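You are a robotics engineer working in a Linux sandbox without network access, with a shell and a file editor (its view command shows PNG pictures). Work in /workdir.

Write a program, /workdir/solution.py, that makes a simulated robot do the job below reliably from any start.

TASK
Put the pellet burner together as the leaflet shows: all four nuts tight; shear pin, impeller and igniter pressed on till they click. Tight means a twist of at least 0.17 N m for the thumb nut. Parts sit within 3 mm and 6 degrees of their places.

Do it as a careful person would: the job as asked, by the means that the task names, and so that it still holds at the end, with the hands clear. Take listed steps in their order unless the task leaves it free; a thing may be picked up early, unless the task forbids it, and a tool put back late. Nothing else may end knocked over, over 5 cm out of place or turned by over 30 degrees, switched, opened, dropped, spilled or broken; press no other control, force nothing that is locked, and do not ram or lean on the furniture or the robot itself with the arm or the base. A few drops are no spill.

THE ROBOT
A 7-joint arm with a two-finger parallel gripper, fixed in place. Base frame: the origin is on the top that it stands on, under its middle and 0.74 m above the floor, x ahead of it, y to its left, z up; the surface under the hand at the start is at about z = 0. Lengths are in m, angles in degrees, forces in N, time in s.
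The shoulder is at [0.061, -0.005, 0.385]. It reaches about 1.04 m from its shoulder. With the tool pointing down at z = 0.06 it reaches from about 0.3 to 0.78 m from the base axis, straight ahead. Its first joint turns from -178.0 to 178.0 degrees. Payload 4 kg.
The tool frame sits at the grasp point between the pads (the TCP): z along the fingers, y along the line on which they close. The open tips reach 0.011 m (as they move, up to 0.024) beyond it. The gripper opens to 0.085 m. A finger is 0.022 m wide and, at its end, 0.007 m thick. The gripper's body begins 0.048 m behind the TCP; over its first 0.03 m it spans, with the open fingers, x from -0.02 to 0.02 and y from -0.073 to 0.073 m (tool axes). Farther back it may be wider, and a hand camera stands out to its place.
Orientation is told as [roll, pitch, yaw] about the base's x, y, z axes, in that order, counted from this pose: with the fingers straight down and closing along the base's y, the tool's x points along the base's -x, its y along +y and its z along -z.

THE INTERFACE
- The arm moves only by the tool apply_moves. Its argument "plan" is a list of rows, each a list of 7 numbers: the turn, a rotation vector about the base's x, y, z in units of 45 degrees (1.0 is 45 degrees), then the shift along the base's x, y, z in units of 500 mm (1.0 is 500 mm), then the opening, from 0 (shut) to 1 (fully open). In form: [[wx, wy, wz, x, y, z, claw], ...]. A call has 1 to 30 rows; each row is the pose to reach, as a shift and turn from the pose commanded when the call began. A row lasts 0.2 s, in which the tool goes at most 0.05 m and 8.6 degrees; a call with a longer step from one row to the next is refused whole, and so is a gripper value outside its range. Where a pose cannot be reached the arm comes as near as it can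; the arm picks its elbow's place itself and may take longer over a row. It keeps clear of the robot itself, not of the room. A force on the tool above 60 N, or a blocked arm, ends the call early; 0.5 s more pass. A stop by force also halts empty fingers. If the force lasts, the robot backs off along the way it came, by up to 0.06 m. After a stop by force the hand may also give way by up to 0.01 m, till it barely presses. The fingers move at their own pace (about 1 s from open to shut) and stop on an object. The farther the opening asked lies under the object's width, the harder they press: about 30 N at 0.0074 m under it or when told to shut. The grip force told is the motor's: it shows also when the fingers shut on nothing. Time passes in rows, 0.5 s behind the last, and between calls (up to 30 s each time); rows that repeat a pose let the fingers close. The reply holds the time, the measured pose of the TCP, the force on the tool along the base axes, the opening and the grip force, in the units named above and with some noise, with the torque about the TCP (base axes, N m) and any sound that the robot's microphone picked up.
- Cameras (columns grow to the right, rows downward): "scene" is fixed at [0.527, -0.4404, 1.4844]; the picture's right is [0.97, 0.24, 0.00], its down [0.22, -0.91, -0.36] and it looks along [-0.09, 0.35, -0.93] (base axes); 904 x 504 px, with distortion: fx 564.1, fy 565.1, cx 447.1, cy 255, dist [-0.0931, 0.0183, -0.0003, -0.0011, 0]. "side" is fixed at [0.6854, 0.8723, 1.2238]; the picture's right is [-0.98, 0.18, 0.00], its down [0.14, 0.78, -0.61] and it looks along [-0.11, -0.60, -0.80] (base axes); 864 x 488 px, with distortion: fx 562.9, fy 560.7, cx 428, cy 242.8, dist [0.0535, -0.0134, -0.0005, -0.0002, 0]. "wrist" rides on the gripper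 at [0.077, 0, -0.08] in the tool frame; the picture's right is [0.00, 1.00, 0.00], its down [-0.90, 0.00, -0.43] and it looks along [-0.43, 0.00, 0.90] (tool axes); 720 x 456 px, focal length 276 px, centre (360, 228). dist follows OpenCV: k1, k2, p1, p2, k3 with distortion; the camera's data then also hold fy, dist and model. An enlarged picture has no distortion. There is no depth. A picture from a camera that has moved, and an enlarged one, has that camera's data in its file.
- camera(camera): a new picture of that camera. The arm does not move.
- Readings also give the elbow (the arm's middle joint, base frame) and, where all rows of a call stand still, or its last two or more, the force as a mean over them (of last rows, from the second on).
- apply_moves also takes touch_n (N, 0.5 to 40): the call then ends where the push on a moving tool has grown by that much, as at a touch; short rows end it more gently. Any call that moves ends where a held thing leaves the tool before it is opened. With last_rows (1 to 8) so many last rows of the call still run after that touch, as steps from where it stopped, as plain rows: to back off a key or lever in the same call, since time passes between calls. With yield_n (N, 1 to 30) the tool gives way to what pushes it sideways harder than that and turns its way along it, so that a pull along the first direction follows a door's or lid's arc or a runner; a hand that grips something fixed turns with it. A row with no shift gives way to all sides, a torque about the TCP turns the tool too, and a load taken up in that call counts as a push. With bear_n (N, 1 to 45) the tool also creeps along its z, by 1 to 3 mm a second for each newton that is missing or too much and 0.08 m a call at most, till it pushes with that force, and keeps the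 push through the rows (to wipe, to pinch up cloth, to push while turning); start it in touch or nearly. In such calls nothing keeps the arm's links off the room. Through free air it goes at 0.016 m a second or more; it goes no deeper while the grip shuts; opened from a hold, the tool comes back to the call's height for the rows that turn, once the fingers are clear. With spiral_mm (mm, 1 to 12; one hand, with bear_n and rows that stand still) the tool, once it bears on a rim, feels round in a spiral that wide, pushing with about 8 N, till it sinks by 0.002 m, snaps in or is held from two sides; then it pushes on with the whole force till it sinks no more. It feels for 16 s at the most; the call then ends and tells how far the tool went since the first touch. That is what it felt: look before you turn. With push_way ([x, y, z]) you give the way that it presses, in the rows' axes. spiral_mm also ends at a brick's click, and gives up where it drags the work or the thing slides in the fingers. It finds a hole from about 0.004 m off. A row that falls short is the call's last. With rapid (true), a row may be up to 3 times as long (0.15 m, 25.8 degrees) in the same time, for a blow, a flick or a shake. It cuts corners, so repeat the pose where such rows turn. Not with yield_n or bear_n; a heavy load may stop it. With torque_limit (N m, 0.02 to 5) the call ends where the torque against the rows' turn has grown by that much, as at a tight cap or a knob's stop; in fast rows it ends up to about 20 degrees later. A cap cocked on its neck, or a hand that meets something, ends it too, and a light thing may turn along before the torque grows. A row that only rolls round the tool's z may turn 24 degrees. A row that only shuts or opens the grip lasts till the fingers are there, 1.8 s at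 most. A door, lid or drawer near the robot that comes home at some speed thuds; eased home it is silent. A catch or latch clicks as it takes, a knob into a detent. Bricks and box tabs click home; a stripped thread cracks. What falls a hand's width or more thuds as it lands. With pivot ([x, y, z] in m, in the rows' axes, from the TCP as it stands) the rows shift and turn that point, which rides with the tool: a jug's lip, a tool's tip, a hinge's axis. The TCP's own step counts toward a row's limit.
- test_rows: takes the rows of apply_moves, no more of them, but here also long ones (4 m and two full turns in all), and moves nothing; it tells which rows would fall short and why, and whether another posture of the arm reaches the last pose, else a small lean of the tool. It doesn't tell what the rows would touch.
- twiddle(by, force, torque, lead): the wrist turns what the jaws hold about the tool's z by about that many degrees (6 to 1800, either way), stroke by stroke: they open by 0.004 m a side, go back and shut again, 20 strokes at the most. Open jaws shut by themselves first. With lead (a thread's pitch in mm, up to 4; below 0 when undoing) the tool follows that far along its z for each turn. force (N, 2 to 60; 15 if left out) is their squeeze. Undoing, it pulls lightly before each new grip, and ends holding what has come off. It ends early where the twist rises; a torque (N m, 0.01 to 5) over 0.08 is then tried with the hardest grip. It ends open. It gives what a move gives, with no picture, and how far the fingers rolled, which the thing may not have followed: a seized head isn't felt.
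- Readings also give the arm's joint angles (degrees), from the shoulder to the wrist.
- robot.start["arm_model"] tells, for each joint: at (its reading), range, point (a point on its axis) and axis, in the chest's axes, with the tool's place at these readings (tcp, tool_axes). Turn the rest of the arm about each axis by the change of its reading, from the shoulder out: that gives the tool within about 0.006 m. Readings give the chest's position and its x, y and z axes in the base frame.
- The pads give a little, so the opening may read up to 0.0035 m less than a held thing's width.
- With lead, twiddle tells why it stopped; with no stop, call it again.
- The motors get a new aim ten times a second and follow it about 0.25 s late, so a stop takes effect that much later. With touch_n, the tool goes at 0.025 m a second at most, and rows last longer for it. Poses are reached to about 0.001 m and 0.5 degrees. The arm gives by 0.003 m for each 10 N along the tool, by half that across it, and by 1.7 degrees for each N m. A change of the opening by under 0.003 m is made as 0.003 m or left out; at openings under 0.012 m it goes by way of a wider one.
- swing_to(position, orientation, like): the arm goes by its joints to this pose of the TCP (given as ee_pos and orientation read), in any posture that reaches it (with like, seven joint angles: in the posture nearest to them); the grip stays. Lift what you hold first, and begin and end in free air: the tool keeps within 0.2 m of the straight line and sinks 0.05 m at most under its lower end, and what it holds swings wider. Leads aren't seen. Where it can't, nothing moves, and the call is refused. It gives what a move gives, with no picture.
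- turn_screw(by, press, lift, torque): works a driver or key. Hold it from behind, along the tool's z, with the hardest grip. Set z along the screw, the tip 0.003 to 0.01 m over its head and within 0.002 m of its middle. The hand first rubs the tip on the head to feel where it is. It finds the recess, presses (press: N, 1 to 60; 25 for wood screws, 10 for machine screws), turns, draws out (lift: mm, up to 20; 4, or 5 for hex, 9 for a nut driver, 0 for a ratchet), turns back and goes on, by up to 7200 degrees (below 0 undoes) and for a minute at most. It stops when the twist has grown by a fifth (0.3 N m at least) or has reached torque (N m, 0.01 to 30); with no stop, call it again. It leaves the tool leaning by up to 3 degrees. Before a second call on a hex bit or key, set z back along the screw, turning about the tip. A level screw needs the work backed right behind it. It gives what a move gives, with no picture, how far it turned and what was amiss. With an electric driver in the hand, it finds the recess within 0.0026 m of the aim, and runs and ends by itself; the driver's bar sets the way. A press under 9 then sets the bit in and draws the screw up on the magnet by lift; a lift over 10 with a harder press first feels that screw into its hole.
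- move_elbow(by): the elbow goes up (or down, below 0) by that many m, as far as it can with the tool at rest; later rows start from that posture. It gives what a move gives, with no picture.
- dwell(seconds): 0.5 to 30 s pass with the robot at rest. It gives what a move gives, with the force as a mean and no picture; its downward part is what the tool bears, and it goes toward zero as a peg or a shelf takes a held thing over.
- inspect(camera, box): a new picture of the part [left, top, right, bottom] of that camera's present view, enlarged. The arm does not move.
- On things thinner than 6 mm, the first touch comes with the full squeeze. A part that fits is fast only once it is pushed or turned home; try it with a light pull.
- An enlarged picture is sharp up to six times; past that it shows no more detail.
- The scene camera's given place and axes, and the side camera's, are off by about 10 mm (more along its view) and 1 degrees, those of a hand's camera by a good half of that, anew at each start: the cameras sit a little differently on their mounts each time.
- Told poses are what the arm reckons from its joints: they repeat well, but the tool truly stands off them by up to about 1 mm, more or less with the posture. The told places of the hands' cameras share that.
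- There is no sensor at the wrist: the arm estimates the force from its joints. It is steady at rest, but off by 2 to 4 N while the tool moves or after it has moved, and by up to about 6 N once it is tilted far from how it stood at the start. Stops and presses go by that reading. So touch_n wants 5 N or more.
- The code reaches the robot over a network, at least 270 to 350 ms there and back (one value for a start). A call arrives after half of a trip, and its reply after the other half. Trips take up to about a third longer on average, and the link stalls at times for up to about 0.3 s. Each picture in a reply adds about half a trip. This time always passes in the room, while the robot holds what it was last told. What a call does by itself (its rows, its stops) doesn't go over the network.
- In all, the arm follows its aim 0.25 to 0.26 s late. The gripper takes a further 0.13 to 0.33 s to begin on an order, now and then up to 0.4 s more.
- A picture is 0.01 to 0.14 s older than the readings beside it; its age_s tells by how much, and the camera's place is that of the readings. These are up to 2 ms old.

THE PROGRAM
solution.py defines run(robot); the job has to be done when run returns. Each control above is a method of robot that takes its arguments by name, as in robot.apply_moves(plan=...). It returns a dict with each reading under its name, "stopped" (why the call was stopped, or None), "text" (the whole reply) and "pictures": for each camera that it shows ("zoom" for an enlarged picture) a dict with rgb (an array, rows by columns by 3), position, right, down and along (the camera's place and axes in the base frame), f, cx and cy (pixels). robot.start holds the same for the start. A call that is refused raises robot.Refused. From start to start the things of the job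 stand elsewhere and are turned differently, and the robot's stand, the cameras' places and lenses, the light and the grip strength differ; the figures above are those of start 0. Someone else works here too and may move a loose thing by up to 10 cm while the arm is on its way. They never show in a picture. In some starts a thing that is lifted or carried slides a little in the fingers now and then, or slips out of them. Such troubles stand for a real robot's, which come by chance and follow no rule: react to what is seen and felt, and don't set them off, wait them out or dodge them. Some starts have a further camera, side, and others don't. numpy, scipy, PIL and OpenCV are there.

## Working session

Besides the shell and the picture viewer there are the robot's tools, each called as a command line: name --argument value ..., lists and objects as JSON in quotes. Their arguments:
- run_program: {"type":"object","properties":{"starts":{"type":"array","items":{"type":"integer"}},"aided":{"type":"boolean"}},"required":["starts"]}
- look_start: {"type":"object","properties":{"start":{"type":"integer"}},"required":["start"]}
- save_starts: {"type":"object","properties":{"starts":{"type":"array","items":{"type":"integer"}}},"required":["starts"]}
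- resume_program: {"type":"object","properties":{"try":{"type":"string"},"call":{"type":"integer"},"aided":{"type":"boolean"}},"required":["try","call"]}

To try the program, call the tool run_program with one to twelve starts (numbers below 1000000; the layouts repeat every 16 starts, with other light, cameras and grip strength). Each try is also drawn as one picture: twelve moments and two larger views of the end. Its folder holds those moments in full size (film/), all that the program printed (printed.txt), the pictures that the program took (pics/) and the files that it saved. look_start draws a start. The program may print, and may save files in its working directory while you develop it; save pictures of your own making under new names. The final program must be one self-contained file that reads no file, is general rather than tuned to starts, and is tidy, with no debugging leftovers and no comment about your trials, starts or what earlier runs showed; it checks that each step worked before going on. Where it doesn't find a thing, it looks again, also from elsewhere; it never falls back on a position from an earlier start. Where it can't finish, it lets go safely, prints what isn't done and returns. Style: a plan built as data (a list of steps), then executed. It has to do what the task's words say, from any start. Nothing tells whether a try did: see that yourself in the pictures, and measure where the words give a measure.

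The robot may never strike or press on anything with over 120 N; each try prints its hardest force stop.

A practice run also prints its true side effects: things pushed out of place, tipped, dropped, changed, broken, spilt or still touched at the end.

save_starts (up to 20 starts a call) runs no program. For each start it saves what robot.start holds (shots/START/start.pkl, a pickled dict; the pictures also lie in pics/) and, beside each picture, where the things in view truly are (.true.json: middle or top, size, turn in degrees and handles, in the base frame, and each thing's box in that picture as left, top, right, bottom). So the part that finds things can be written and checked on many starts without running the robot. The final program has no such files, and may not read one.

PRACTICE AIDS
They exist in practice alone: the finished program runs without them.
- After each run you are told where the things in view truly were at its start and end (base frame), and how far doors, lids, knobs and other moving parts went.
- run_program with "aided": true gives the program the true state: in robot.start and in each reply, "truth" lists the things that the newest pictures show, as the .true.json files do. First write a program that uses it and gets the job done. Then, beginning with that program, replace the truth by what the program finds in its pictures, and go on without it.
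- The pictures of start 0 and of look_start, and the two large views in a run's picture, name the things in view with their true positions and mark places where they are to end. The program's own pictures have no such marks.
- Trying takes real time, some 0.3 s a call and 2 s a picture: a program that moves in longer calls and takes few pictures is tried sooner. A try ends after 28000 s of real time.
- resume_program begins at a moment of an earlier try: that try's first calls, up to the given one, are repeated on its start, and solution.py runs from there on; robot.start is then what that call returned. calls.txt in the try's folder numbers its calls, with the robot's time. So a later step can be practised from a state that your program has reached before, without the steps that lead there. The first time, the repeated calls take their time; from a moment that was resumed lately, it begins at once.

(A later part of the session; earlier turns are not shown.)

run_program --starts '[17,18,19,20,23,25,27,28,29,30,31,22]' --aided true

```text
start 17: the program ran to its end; ended at 223 s after 130 calls; force stops 0; side effects: none; picture: runs/019_start17/film.png
truly, at the start (base frame, m): fire pot middle [0.036, -0.246, 0.03], turned 167.0 degrees; flame spreader middle [0.334, -0.316, 0.023], turned -80.0 degrees; combustion fan middle [0.318, 0.178, 0.013], turned 154.0 degrees; fan guard middle [0.199, 0.242, 0.004], turned -38.0 degrees; auger motor middle [0.286, 0.384, 0.037], turned -172.0 degrees; nylon bearing middle [0.418, 0.265, 0.014], turned 170.0 degrees; auger middle [0.457, -0.184, 0.019], turned -68.0 degrees; auger cover middle [0.504, 0.235, 0.024], turned 89.0 degrees; pellet funnel middle [0.472, -0.331, 0.023], turned 145.0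 degrees; thumb nut middle [0.148, -0.398, 0.012], turned -54.0 degrees; thumb nut middle [0.212, -0.468, 0.012], turned 137.0 degrees; thumb nut middle [0.257, -0.626, 0.012], turned -51.0 degrees; thumb nut middle [0.345, -0.613, 0.012], turned 51.0 degrees; igniter rod middle [0.385, -0.414, 0.046], turned -57.0 degrees; cooling impeller middle [0.34, 0.282, 0.011], turned -151.0 degrees; shear pin middle [0.407, -0.447, 0.054], turned -57.0 degrees
truly, at the end (base frame, m): fire pot middle [0.036, -0.246, 0.03], turned 167.0 degrees; flame spreader middle [0.334, -0.316, 0.023], turned -80.0 degrees; combustion fan middle [0.318, 0.178, 0.013], turned 154.0 degrees; fan guard middle [0.199, 0.242, 0.004], turned -38.0 degrees; auger motor middle [0.286, 0.384, 0.037], turned -172.0 degrees; nylon bearing middle [0.418, 0.265, 0.014], turned 170.0 degrees; auger middle [0.457, -0.184, 0.019], turned -68.0 degrees; auger cover middle [0.504, 0.235, 0.024], turned 89.0 degrees; pellet funnel middle [0.472, -0.331, 0.023], turned 145.0 degrees; thumb nut middle [0.148, -0.398, 0.012], turned -54.0 degrees; thumb nut middle [0.212, -0.468, 0.012], turned 137.0 degrees; thumb nut middle [0.257, -0.626, 0.012], turned -51.0 degrees; thumb nut middle [0.345, -0.613, 0.012], turned 51.0 degrees; igniter rod middle [0.385, -0.414, 0.046], turned -57.0 degrees; cooling impeller middle [0.34, 0.282, 0.011], turned -151.0 degrees; shear pin middle [0.407, -0.447, 0.054], turned -57.0 degrees
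Stopped, as not found: nut. Not fitted: fan, pot, guard, nut, nut, nut, nut, bearing, motor, auger, pin, impeller, cover, igniter, spreader, funnel.

start 18: the program ran to its end; ended at 2307 s after 1717 calls; force stops 0; side effects: none; picture: runs/019_start18/film.png
truly, at the start (base frame, m): fire pot middle [0.329, -0.349, 0.03], turned 47.0 degrees; flame spreader middle [0.678, -0.314, 0.023], turned 11.0 degrees; combustion fan middle [0.143, 0.265, 0.013], turned -143.0 degrees; fan guard middle [-0.003, 0.3, 0.004], turned 54.0 degrees; auger motor middle [0.355, 0.45, 0.037], turned 173.0 degrees; nylon bearing middle [0.037, 0.235, 0.014], turned -168.0 degrees; auger middle [0.481, 0.125, 0.019], turned 132.0 degrees; auger cover middle [0.107, 0.365, 0.024], turned 57.0 degrees; pellet funnel middle [0.639, -0.08, 0.023], turned 108.0 degrees; thumb nut middle [0.512, -0.14, 0.012], turned 72.0 degrees; thumb nut middle [0.473, -0.417, 0.012], turned -150.0 degrees; thumb nut middle [0.573, -0.118, 0.012], turned 142.0 degrees; thumb nut middle [0.782, -0.127, 0.012], turned 8.0 degrees; igniter rod middle [0.474, -0.263, 0.046], turned -53.0 degrees; cooling impeller middle [0.313, 0.273, 0.011], turned -39.0 degrees; shear pin middle [0.499, -0.295, 0.054], turned -53.0 degrees
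truly, at the end (base frame, m): fire pot middle [0.405, -0.079, 0.045], turned 135.0 degrees; flame spreader middle [0.678, -0.314, 0.023], turned 11.0 degrees; combustion fan middle [0.367, 0.07, 0.073], turned -135.0 degrees; fan guard middle [0.367, 0.086, 0.089], turned 51.0 degrees; auger motor middle [0.355, 0.45, 0.037], turned 173.0 degrees; nylon bearing middle [0.037, 0.235, 0.014], turned -168.0 degrees; auger middle [0.481, 0.125, 0.019], turned 132.0 degrees; auger cover middle [0.107, 0.365, 0.024], turned 57.0 degrees; pellet funnel middle [0.639, -0.08, 0.023], turned 108.0 degrees; thumb nut middle [0.512, -0.14, 0.012], turned 72.0 degrees; thumb nut middle [0.473, -0.417, 0.012], turned -150.0 degrees; thumb nut middle [0.573, -0.118, 0.012], turned 142.0 degrees; thumb nut middle [0.782, -0.127, 0.012], turned 8.0 degrees; igniter rod middle [0.474, -0.263, 0.046], turned -53.0 degrees; cooling impeller middle [0.313, 0.273, 0.011], turned -39.0 degrees; shear pin middle [0.499, -0.295, 0.054], turned -53.0 degrees
fan: the fan was not where it had been
fan: the fan can be neither held nor pushed
fan: the fan can be neither held nor pushed
fan: the fan was not where it had been
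guard: a move was stopped: stopped in row 1: the held thing left the tool; the commanded pose is now the measured one
guard: not found: guard
guard: not found: guard
guard: not found: guard
guard: not found: guard
guard: not found: guard
guard: not found: guard
guard: not found: guard
guard: not found: guard
guard: not found: guard
guard: not found: guard
guard: not found: guard
guard: not found: guard
guard: not found: guard
Stopped, as the guard could not be fitted. Not fitted: guard, nut, nut, nut, nut, bearing, motor, auger, pin, impeller, cover, igniter, spreader, funnel.

start 19: the program ran to its end; ended at 1992 s after 1044 calls; force stops 0; side effects: none; picture: runs/019_start19/film.png
truly, at the start (base frame, m): fire pot middle [0.227, -0.445, 0.03], turned 100.0 degrees; flame spreader middle [0.314, -0.665, 0.023], turned -114.0 degrees; combustion fan middle [0.204, 0.088, 0.013], turned -63.0 degrees; fan guard middle [0.243, 0.322, 0.004], turned 108.0 degrees; auger motor middle [0.385, 0.131, 0.037], turned 29.0 degrees; nylon bearing middle [0.469, 0.283, 0.014], turned 81.0 degrees; auger middle [0.465, -0.53, 0.014], turned -93.0 degrees; auger cover middle [0.54, 0.191, 0.024], turned 75.0 degrees; pellet funnel middle [0.375, -0.481, 0.023], turned 49.0 degrees; thumb nut middle [0.143, -0.265, 0.012], turned -160.0 degrees; thumb nut middle [0.339, -0.38, 0.012], turned 37.0 degrees; thumb nut middle [0.09, -0.225, 0.012], turned -173.0 degrees; thumb nut middle [0.036, -0.349, 0.012], turned 85.0 degrees; igniter rod middle [0.222, -0.588, 0.046], turned -121.0 degrees; cooling impeller middle [0.451, 0.015, 0.011], turned -137.0 degrees; shear pin middle [0.201, -0.622, 0.054], turned -121.0 degrees
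truly, at the end (base frame, m): fire pot middle [0.281, -0.292, 0.045], turned 90.0 degrees; flame spreader middle [0.281, -0.292, 0.089], turned -99.0 degrees; combustion fan middle [0.358, -0.16, 0.072], turned -90.0 degrees; fan guard middle [0.358, -0.161, 0.089], turned 90.0 degrees; auger motor middle [0.281, -0.052, 0.097], turned -90.0 degrees; nylon bearing middle [0.28, -0.116, 0.074], turned 90.0 degrees; auger middle [0.281, -0.16, 0.078], turned -90.0 degrees; auger cover middle [0.28, -0.192, 0.084], turned -90.0 degrees; pellet funnel middle [0.281, -0.158, 0.12], turned 90.0 degrees; thumb nut middle [0.342, -0.292, 0.074], turned -159.0 degrees; thumb nut middle [0.382, -0.184, 0.104], turned 50.0 degrees; thumb nut middle [0.218, -0.292, 0.074], turned -178.0 degrees; thumb nut middle [0.333, -0.136, 0.104], turned 124.0 degrees; igniter rod middle [0.325, -0.338, 0.05], turned -100.0 degrees; cooling impeller middle [0.287, -0.035, 0.133], turned -149.0 degrees; shear pin middle [0.281, -0.078, 0.083], turned -111.0 degrees
auger: a swing was stopped: the held thing left the tool; the commanded pose is now the measured one
auger: the auger needs another hold
The burner is put together.

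start 20: the program ran to its end; ended at 1838 s after 980 calls; force stops 0; side effects: none; picture: runs/019_start20/film.png
truly, at the start (base frame, m): fire pot middle [0.31, -0.346, 0.03], turned -82.0 degrees; flame spreader middle [0.571, -0.466, 0.023], turned 171.0 degrees; combustion fan middle [0.146, 0.15, 0.013], turned -71.0 degrees; fan guard middle [0.171, 0.269, 0.004], turned -64.0 degrees; auger motor middle [0.496, 0.287, 0.037], turned -87.0 degrees; nylon bearing middle [0.449, 0.206, 0.014], turned -51.0 degrees; auger middle [0.434, 0.037, 0.013], turned 80.0 degrees; auger cover middle [0.34, 0.395, 0.024], turned 160.0 degrees; pellet funnel middle [0.568, -0.351, 0.023], turned 170.0 degrees; thumb nut middle [0.215, -0.466, 0.012], turned 108.0 degrees; thumb nut middle [0.41, -0.191, 0.012], turned -17.0 degrees; thumb nut middle [0.103, -0.152, 0.012], turned 93.0 degrees; thumb nut middle [0.169, -0.402, 0.012], turned 153.0 degrees; igniter rod middle [0.302, -0.448, 0.046], turned -107.0 degrees; cooling impeller middle [0.281, 0.172, 0.011], turned -136.0 degrees; shear pin middle [0.291, -0.487, 0.054], turned -107.0 degrees
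truly, at the end (base frame, m): fire pot middle [0.281, -0.192, 0.044], turned -90.0 degrees; flame spreader middle [0.281, -0.192, 0.089], turned 167.0 degrees; combustion fan middle [0.359, -0.06, 0.072], turned -90.0 degrees; fan guard middle [0.359, -0.06, 0.089], turned -90.0 degrees; auger motor middle [0.281, 0.048, 0.097], turned -90.0 degrees; nylon bearing middle [0.28, -0.016, 0.074], turned -90.0 degrees; auger middle [0.28, -0.061, 0.078], turned -91.0 degrees; auger cover middle [0.28, -0.092, 0.084], turned -90.0 degrees; pellet funnel middle [0.281, -0.058, 0.12], turned -180.0 degrees; thumb nut middle [0.333, -0.035, 0.104], turned 150.0 degrees; thumb nut middle [0.382, -0.084, 0.104], turned -74.0 degrees; thumb nut middle [0.342, -0.192, 0.074], turned 75.0 degrees; thumb nut middle [0.218, -0.192, 0.074], turned -15.0 degrees; igniter rod middle [0.325, -0.238, 0.05], turned -90.0 degrees; cooling impeller middle [0.287, 0.065, 0.133], turned -150.0 degrees; shear pin middle [0.281, 0.021, 0.083], turned 20.0 degrees
nut: the fingers did not close on the nut
nut: the nut was not where it had been
nut: the nut needs another hold
nut: the nut has left the fingers
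bearing: the bearing does not go in
The burner is put together.

start 23: the program ran to its end; ended at 1809 s after 966 calls; force stops 0; side effects: none; picture: runs/019_start23/film.png
truly, at the start (base frame, m): fire pot middle [0.161, -0.423, 0.03], turned 1.0 degrees; flame spreader middle [0.335, -0.516, 0.023], turned 2.0 degrees; combustion fan middle [0.233, 0.386, 0.013], turned 145.0 degrees; fan guard middle [0.135, 0.315, 0.004], turned -118.0 degrees; auger motor middle [0.327, 0.179, 0.037], turned -110.0 degrees; nylon bearing middle [0.278, 0.304, 0.014], turned -1.0 degrees; auger middle [0.428, 0.202, 0.014], turned 87.0 degrees; auger cover middle [0.542, 0.203, 0.024], turned 120.0 degrees; pellet funnel middle [0.468, -0.207, 0.023], turned -25.0 degrees; thumb nut middle [0.111, -0.279, 0.012], turned 85.0 degrees; thumb nut middle [0.383, -0.298, 0.012], turned 173.0 degrees; thumb nut middle [0.112, -0.142, 0.012], turned 140.0 degrees; thumb nut middle [0.403, -0.481, 0.012], turned -48.0 degrees; igniter rod middle [0.299, -0.336, 0.046], turned -96.0 degrees; cooling impeller middle [0.462, 0.419, 0.011], turned 180.0 degrees; shear pin middle [0.294, -0.375, 0.054], turned -96.0 degrees
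truly, at the end (base frame, m): fire pot middle [0.28, -0.192, 0.044], turned 90.0 degrees; flame spreader middle [0.281, -0.193, 0.089], turned 10.0 degrees; combustion fan middle [0.359, -0.06, 0.072], turned 90.0 degrees; fan guard middle [0.359, -0.06, 0.089], turned -180.0 degrees; auger motor middle [0.281, 0.048, 0.097], turned -89.0 degrees; nylon bearing middle [0.28, -0.016, 0.074], turned -91.0 degrees; auger middle [0.279, -0.06, 0.078], turned -91.0 degrees; auger cover middle [0.28, -0.092, 0.084], turned -90.0 degrees; pellet funnel middle [0.279, -0.059, 0.12], turned 0.0 degrees; thumb nut middle [0.342, -0.192, 0.074], turned 98.0 degrees; thumb nut middle [0.334, -0.036, 0.104], turned -178.0 degrees; thumb nut middle [0.218, -0.192, 0.074], turned 124.0 degrees; thumb nut middle [0.383, -0.085, 0.104], turned -97.0 degrees; igniter rod middle [0.325, -0.238, 0.05], turned -80.0 degrees; cooling impeller middle [0.287, 0.065, 0.133], turned 151.0 degrees; shear pin middle [0.281, 0.022, 0.082], turned 21.0 degrees
The burner is put together.

start 25: the program ran to its end; ended at 2164 s after 1168 calls; force stops 0; side effects: none; picture: runs/019_start25/film.png
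truly, at the start (base frame, m): fire pot middle [0.526, -0.303, 0.03], turned -80.0 degrees; flame spreader middle [0.324, -0.486, 0.023], turned -52.0 degrees; combustion fan middle [0.328, 0.352, 0.013], turned -154.0 degrees; fan guard middle [0.161, 0.307, 0.004], turned -124.0 degrees; auger motor middle [0.31, 0.181, 0.037], turned 119.0 degrees; nylon bearing middle [0.452, 0.354, 0.014], turned -9.0 degrees; auger middle [0.441, 0.006, 0.02], turned -85.0 degrees; auger cover middle [0.432, 0.22, 0.024], turned -90.0 degrees; pellet funnel middle [0.288, -0.377, 0.023], turned 174.0 degrees; thumb nut middle [0.073, -0.478, 0.012], turned 114.0 degrees; thumb nut middle [0.108, -0.16, 0.012], turned 173.0 degrees; thumb nut middle [0.142, -0.086, 0.012], turned -73.0 degrees; thumb nut middle [0.239, -0.539, 0.012], turned 176.0 degrees; igniter rod middle [0.183, -0.34, 0.046], turned -94.0 degrees; cooling impeller middle [0.509, 0.275, 0.011], turned -179.0 degrees; shear pin middle [0.18, -0.38, 0.054], turned -94.0 degrees
truly, at the end (base frame, m): fire pot middle [0.281, -0.192, 0.045], turned -90.0 degrees; flame spreader middle [0.28, -0.192, 0.089], turned -36.0 degrees; combustion fan middle [0.358, -0.059, 0.073], turned -180.0 degrees; fan guard middle [0.358, -0.06, 0.089], turned 180.0 degrees; auger motor middle [0.279, 0.049, 0.097], turned -90.0 degrees; nylon bearing middle [0.279, -0.016, 0.074], turned -90.0 degrees; auger middle [0.28, -0.06, 0.078], turned -89.0 degrees; auger cover middle [0.28, -0.092, 0.084], turned -90.0 degrees; pellet funnel middle [0.28, -0.058, 0.12], turned -89.0 degrees; thumb nut middle [0.382, -0.084, 0.104], turned 162.0 degrees; thumb nut middle [0.342, -0.192, 0.074], turned 177.0 degrees; thumb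 nut middle [0.218, -0.192, 0.074], turned -71.0 degrees; thumb nut middle [0.333, -0.036, 0.104], turned -149.0 degrees; igniter rod middle [0.325, -0.238, 0.05], turned -61.0 degrees; cooling impeller middle [0.285, 0.066, 0.133], turned 160.0 degrees; shear pin middle [0.279, 0.023, 0.083], turned 26.0 degrees
nut: the fingers did not close on the nut
nut: the nut was not where it had been
bearing: the bearing does not go in
The burner is put together.

start 27: the program ran to its end; ended at 2049 s after 1126 calls; force stops 0; side effects: none; picture: runs/019_start27/film.png
truly, at the start (base frame, m): fire pot middle [0.748, -0.132, 0.03], turned 138.0 degrees; flame spreader middle [0.925, -0.15, 0.023], turned 15.0 degrees; combustion fan middle [0.309, -0.164, 0.013], turned 71.0 degrees; fan guard middle [0.107, 0.294, 0.004], turned 109.0 degrees; auger motor middle [0.306, 0.137, 0.037], turned -29.0 degrees; nylon bearing middle [0.365, 0.223, 0.014], turned -127.0 degrees; auger middle [0.535, 0.127, 0.02], turned -56.0 degrees; auger cover middle [0.389, 0.341, 0.024], turned -5.0 degrees; pellet funnel middle [0.63, -0.293, 0.023], turned -56.0 degrees; thumb nut middle [0.476, -0.332, 0.012], turned -82.0 degrees; thumb nut middle [0.58, -0.436, 0.012], turned 163.0 degrees; thumb nut middle [0.361, -0.254, 0.012], turned 87.0 degrees; thumb nut middle [0.809, -0.328, 0.012], turned 131.0 degrees; igniter rod middle [0.686, -0.342, 0.046], turned -42.0 degrees; cooling impeller middle [0.196, 0.189, 0.011], turned -60.0 degrees; shear pin middle [0.716, -0.368, 0.054], turned -42.0 degrees
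truly, at the end (base frame, m): fire pot middle [0.546, -0.15, 0.044], turned 135.0 degrees; flame spreader middle [0.547, -0.15, 0.089], turned -80.0 degrees; combustion fan middle [0.508, -0.002, 0.072], turned 135.0 degrees; fan guard middle [0.508, -0.002, 0.089], turned 45.0 degrees; auger motor middle [0.376, 0.02, 0.097], turned -45.0 degrees; nylon bearing middle [0.422, -0.025, 0.074], turned 134.0 degrees; auger middle [0.452, -0.056, 0.078], turned -46.0 degrees; auger cover middle [0.475, -0.079, 0.084], turned -45.0 degrees; pellet funnel middle [0.451, -0.055, 0.12], turned -45.0 degrees; thumb nut middle [0.59, -0.106, 0.074], turned -109.0 degrees; thumb nut middle [0.542, -0.002, 0.104], turned 154.0 degrees; thumb nut middle [0.473, -0.002, 0.104], turned 97.0 degrees; thumb nut middle [0.502, -0.194, 0.074], turned 23.0 degrees; igniter rod middle [0.61, -0.151, 0.05], turned -25.0 degrees; cooling impeller middle [0.369, 0.037, 0.133], turned -115.0 degrees; shear pin middle [0.395, 0.002, 0.083], turned -75.0 degrees
pot: the fingers did not close on the pot
pot: the pot was not where it had been
bearing: the bearing does not go in
spreader: the spreader does not go in
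spreader: the spreader does not go in
The burner is put together.

start 28: the program ran to its end; ended at 1769 s after 928 calls; force stops 0; side effects: none; picture: runs/019_start28/film.png
truly, at the start (base frame, m): fire pot middle [0.224, -0.248, 0.03], turned -98.0 degrees; flame spreader middle [0.142, -0.515, 0.023], turned 86.0 degrees; combustion fan middle [0.238, 0.082, 0.013], turned -25.0 degrees; fan guard middle [0.459, 0.358, 0.004], turned 13.0 degrees; auger motor middle [0.809, 0.159, 0.037], turned 9.0 degrees; nylon bearing middle [0.513, 0.155, 0.014], turned -92.0 degrees; auger middle [0.46, -0.163, 0.02], turned -140.0 degrees; auger cover middle [0.598, 0.087, 0.024], turned -106.0 degrees; pellet funnel middle [0.095, -0.413, 0.023], turned -171.0 degrees; thumb nut middle [0.312, -0.319, 0.012], turned -161.0 degrees; thumb nut middle [0.087, -0.189, 0.012], turned -78.0 degrees; thumb nut middle [-0.054, -0.148, 0.012], turned -79.0 degrees; thumb nut middle [0.397, -0.42, 0.012], turned 74.0 degrees; igniter rod middle [0.059, -0.305, 0.046], turned -149.0 degrees; cooling impeller middle [0.765, 0.045, 0.011], turned -24.0 degrees; shear pin middle [0.025, -0.325, 0.054], turned -149.0 degrees
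truly, at the end (base frame, m): fire pot middle [0.275, -0.122, 0.044], turned 45.0 degrees; flame spreader middle [0.275, -0.122, 0.089], turned 175.0 degrees; combustion fan middle [0.423, -0.085, 0.072], turned -135.0 degrees; fan guard middle [0.423, -0.084, 0.089], turned -45.0 degrees; auger motor middle [0.445, 0.048, 0.097], turned -135.0 degrees; nylon bearing middle [0.399, 0.003, 0.074], turned -135.0 degrees; auger middle [0.369, -0.028, 0.078], turned -135.0 degrees; auger cover middle [0.346, -0.051, 0.084], turned -135.0 degrees; pellet funnel middle [0.37, -0.026, 0.12], turned -135.0 degrees; thumb nut middle [0.423, -0.049, 0.104], turned -145.0 degrees; thumb nut middle [0.318, -0.165, 0.074], turned -77.0 degrees; thumb nut middle [0.231, -0.078, 0.074], turned -55.0 degrees; thumb nut middle [0.423, -0.118, 0.104], turned 126.0 degrees; igniter rod middle [0.274, -0.186, 0.05], turned -105.0 degrees; cooling impeller middle [0.461, 0.056, 0.133], turned -25.0 degrees; shear pin middle [0.426, 0.029, 0.083], turned -17.0 degrees
The burner is put together.

start 29: the program ran to its end; ended at 1788 s after 963 calls; force stops 0; side effects: none; picture: runs/019_start29/film.png
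truly, at the start (base frame, m): fire pot middle [0.657, -0.079, 0.03], turned -2.0 degrees; flame spreader middle [0.846, 0.038, 0.023], turned 177.0 degrees; combustion fan middle [0.322, -0.101, 0.013], turned 95.0 degrees; fan guard middle [0.098, 0.264, 0.004], turned 58.0 degrees; auger motor middle [0.249, 0.235, 0.037], turned 53.0 degrees; nylon bearing middle [0.08, 0.413, 0.014], turned -79.0 degrees; auger middle [0.447, 0.213, 0.02], turned -54.0 degrees; auger cover middle [0.252, 0.425, 0.024], turned -133.0 degrees; pellet funnel middle [0.625, 0.063, 0.023], turned -53.0 degrees; thumb nut middle [0.564, 0.019, 0.012], turned 48.0 degrees; thumb nut middle [0.441, -0.301, 0.012], turned -49.0 degrees; thumb nut middle [0.761, -0.332, 0.012], turned 133.0 degrees; thumb nut middle [0.737, -0.154, 0.012], turned -178.0 degrees; igniter rod middle [0.676, -0.24, 0.046], turned -46.0 degrees; cooling impeller middle [0.316, 0.353, 0.011], turned -133.0 degrees; shear pin middle [0.704, -0.269, 0.054], turned -46.0 degrees
truly, at the end (base frame, m): fire pot middle [0.475, -0.08, 0.044], turned -45.0 degrees; flame spreader middle [0.474, -0.08, 0.089], turned 115.0 degrees; combustion fan middle [0.437, 0.069, 0.072], turned 135.0 degrees; fan guard middle [0.437, 0.069, 0.089], turned 45.0 degrees; auger motor middle [0.306, 0.091, 0.097], turned -45.0 degrees; nylon bearing middle [0.351, 0.046, 0.074], turned -45.0 degrees; auger middle [0.382, 0.015, 0.078], turned -45.0 degrees; auger cover middle [0.404, -0.009, 0.084], turned -45.0 degrees; pellet funnel middle [0.38, 0.015, 0.12], turned -45.0 degrees; thumb nut middle [0.519, -0.035, 0.074], turned -30.0 degrees; thumb nut middle [0.402, 0.069, 0.104], turned -25.0 degrees; thumb nut middle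 [0.431, -0.123, 0.074], turned 171.0 degrees; thumb nut middle [0.472, 0.069, 0.104], turned 162.0 degrees; igniter rod middle [0.54, -0.08, 0.05], turned -37.0 degrees; cooling impeller middle [0.298, 0.107, 0.133], turned -165.0 degrees; shear pin middle [0.324, 0.072, 0.083], turned 146.0 degrees
The burner is put together.

start 30: the program ran to its end; ended at 1809 s after 931 calls; force stops 0; side effects: none; picture: runs/019_start30/film.png
truly, at the start (base frame, m): fire pot middle [0.363, -0.485, 0.03], turned -70.0 degrees; flame spreader middle [0.429, -0.685, 0.023], turned 101.0 degrees; combustion fan middle [0.471, -0.056, 0.013], turned -89.0 degrees; fan guard middle [0.357, 0.032, 0.004], turned 20.0 degrees; auger motor middle [0.59, 0.104, 0.037], turned 11.0 degrees; nylon bearing middle [0.141, 0.237, 0.014], turned -97.0 degrees; auger middle [0.458, -0.214, 0.02], turned -104.0 degrees; auger cover middle [0.447, 0.093, 0.024], turned -100.0 degrees; pellet funnel middle [0.495, -0.49, 0.023], turned 68.0 degrees; thumb nut middle [0.081, -0.266, 0.012], turned -89.0 degrees; thumb nut middle [0.233, -0.723, 0.012], turned -172.0 degrees; thumb nut middle [0.499, -0.575, 0.012], turned -154.0 degrees; thumb nut middle [0.132, -0.597, 0.012], turned -20.0 degrees; igniter rod middle [0.199, -0.543, 0.046], turned -77.0 degrees; cooling impeller middle [0.243, 0.141, 0.011], turned -172.0 degrees; shear pin middle [0.208, -0.582, 0.054], turned -77.0 degrees
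truly, at the end (base frame, m): fire pot middle [0.28, -0.342, 0.044], turned -90.0 degrees; flame spreader middle [0.28, -0.342, 0.089], turned 63.0 degrees; combustion fan middle [0.358, -0.21, 0.072], turned -90.0 degrees; fan guard middle [0.358, -0.21, 0.089], turned 0.0 degrees; auger motor middle [0.28, -0.102, 0.097], turned -90.0 degrees; nylon bearing middle [0.28, -0.165, 0.074], turned -90.0 degrees; auger middle [0.28, -0.21, 0.078], turned -90.0 degrees; auger cover middle [0.28, -0.242, 0.084], turned -90.0 degrees; pellet funnel middle [0.28, -0.207, 0.12], turned 90.0 degrees; thumb nut middle [0.218, -0.342, 0.074], turned -105.0 degrees; thumb nut middle [0.342, -0.342, 0.074], turned 166.0 degrees; thumb nut middle [0.383, -0.234, 0.104], turned 176.0 degrees; thumb nut middle [0.333, -0.186, 0.104], turned 31.0 degrees; igniter rod middle [0.325, -0.388, 0.05], turned -60.0 degrees; cooling impeller middle [0.286, -0.085, 0.133], turned 131.0 degrees; shear pin middle [0.28, -0.129, 0.083], turned -71.0 degrees
The burner is put together.

start 31: the program ran to its end; ended at 1861 s after 1027 calls; force stops 0; side effects: none; picture: runs/019_start31/film.png
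truly, at the start (base frame, m): fire pot middle [0.355, -0.493, 0.03], turned -92.0 degrees; flame spreader middle [0.163, -0.45, 0.023], turned 165.0 degrees; combustion fan middle [0.386, 0.19, 0.013], turned -8.0 degrees; fan guard middle [0.202, 0.265, 0.004], turned 84.0 degrees; auger motor middle [0.296, 0.016, 0.037], turned -88.0 degrees; nylon bearing middle [0.416, 0.036, 0.014], turned 134.0 degrees; auger middle [0.457, -0.208, 0.02], turned -95.0 degrees; auger cover middle [0.506, 0.136, 0.024], turned -24.0 degrees; pellet funnel middle [0.409, -0.585, 0.023], turned -175.0 degrees; thumb nut middle [0.042, -0.631, 0.012], turned 17.0 degrees; thumb nut middle [0.406, -0.663, 0.012], turned 61.0 degrees; thumb nut middle [0.48, -0.415, 0.012], turned -17.0 degrees; thumb nut middle [0.289, -0.724, 0.012], turned 22.0 degrees; igniter rod middle [0.216, -0.534, 0.046], turned -103.0 degrees; cooling impeller middle [0.169, 0.105, 0.011], turned -121.0 degrees; shear pin middle [0.207, -0.573, 0.054], turned -103.0 degrees
truly, at the end (base frame, m): fire pot middle [0.28, -0.343, 0.044], turned -90.0 degrees; flame spreader middle [0.279, -0.343, 0.089], turned -176.0 degrees; combustion fan middle [0.359, -0.21, 0.072], turned 0.0 degrees; fan guard middle [0.359, -0.211, 0.089], turned 0.0 degrees; auger motor middle [0.281, -0.102, 0.097], turned -90.0 degrees; nylon bearing middle [0.28, -0.166, 0.074], turned 90.0 degrees; auger middle [0.281, -0.21, 0.078], turned -90.0 degrees; auger cover middle [0.279, -0.242, 0.084], turned -90.0 degrees; pellet funnel middle [0.28, -0.208, 0.12], turned -90.0 degrees; thumb nut middle [0.382, -0.234, 0.104], turned 20.0 degrees; thumb nut middle [0.342, -0.342, 0.074], turned 19.0 degrees; thumb nut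 middle [0.334, -0.186, 0.104], turned -41.0 degrees; thumb nut middle [0.218, -0.342, 0.074], turned 70.0 degrees; igniter rod middle [0.325, -0.388, 0.05], turned -89.0 degrees; cooling impeller middle [0.287, -0.086, 0.133], turned 180.0 degrees; shear pin middle [0.281, -0.129, 0.083], turned -99.0 degrees
The burner is put together.

start 22: the program ran to its end; ended at 1871 s after 1025 calls; force stops 0; side effects: none; picture: runs/019_start22/film.png
truly, at the start (base frame, m): fire pot middle [0.552, 0.023, 0.03], turned -43.0 degrees; flame spreader middle [0.322, -0.208, 0.023], turned 81.0 degrees; combustion fan middle [0.153, 0.538, 0.013], turned -69.0 degrees; fan guard middle [0.381, 0.809, 0.004], turned -114.0 degrees; auger motor middle [0.332, 0.607, 0.037], turned -107.0 degrees; nylon bearing middle [0.464, 0.555, 0.014], turned -52.0 degrees; auger middle [0.449, 0.394, 0.02], turned -93.0 degrees; auger cover middle [0.562, 0.688, 0.024], turned -59.0 degrees; pellet funnel middle [0.392, -0.001, 0.023], turned 16.0 degrees; thumb nut middle [0.131, 0.381, 0.012], turned -164.0 degrees; thumb nut middle [0.463, 0.139, 0.012], turned -140.0 degrees; thumb nut middle [0.203, 0.086, 0.012], turned 93.0 degrees; thumb nut middle [0.292, -0.083, 0.012], turned -106.0 degrees; igniter rod middle [0.288, 0.058, 0.046], turned -84.0 degrees; cooling impeller middle [0.104, 0.651, 0.011], turned -80.0 degrees; shear pin middle [0.293, 0.018, 0.054], turned -84.0 degrees
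truly, at the end (base frame, m): fire pot middle [0.28, 0.208, 0.044], turned 90.0 degrees; flame spreader middle [0.281, 0.209, 0.089], turned 176.0 degrees; combustion fan middle [0.357, 0.34, 0.072], turned -90.0 degrees; fan guard middle [0.358, 0.339, 0.089], turned 0.0 degrees; auger motor middle [0.28, 0.449, 0.097], turned -90.0 degrees; nylon bearing middle [0.28, 0.384, 0.074], turned -90.0 degrees; auger middle [0.279, 0.341, 0.078], turned -90.0 degrees; auger cover middle [0.28, 0.307, 0.084], turned -89.0 degrees; pellet funnel middle [0.28, 0.341, 0.12], turned 91.0 degrees; thumb nut middle [0.383, 0.316, 0.104], turned 127.0 degrees; thumb nut middle [0.333, 0.364, 0.104], turned -146.0 degrees; thumb nut middle [0.218, 0.208, 0.074], turned 88.0 degrees; thumb nut middle [0.342, 0.208, 0.074], turned -69.0 degrees; igniter rod middle [0.325, 0.162, 0.05], turned -70.0 degrees; cooling impeller middle [0.286, 0.466, 0.133], turned -110.0 degrees; shear pin middle [0.28, 0.423, 0.083], turned -39.0 degrees
nut: the nut needs another hold
The burner is put together.
```

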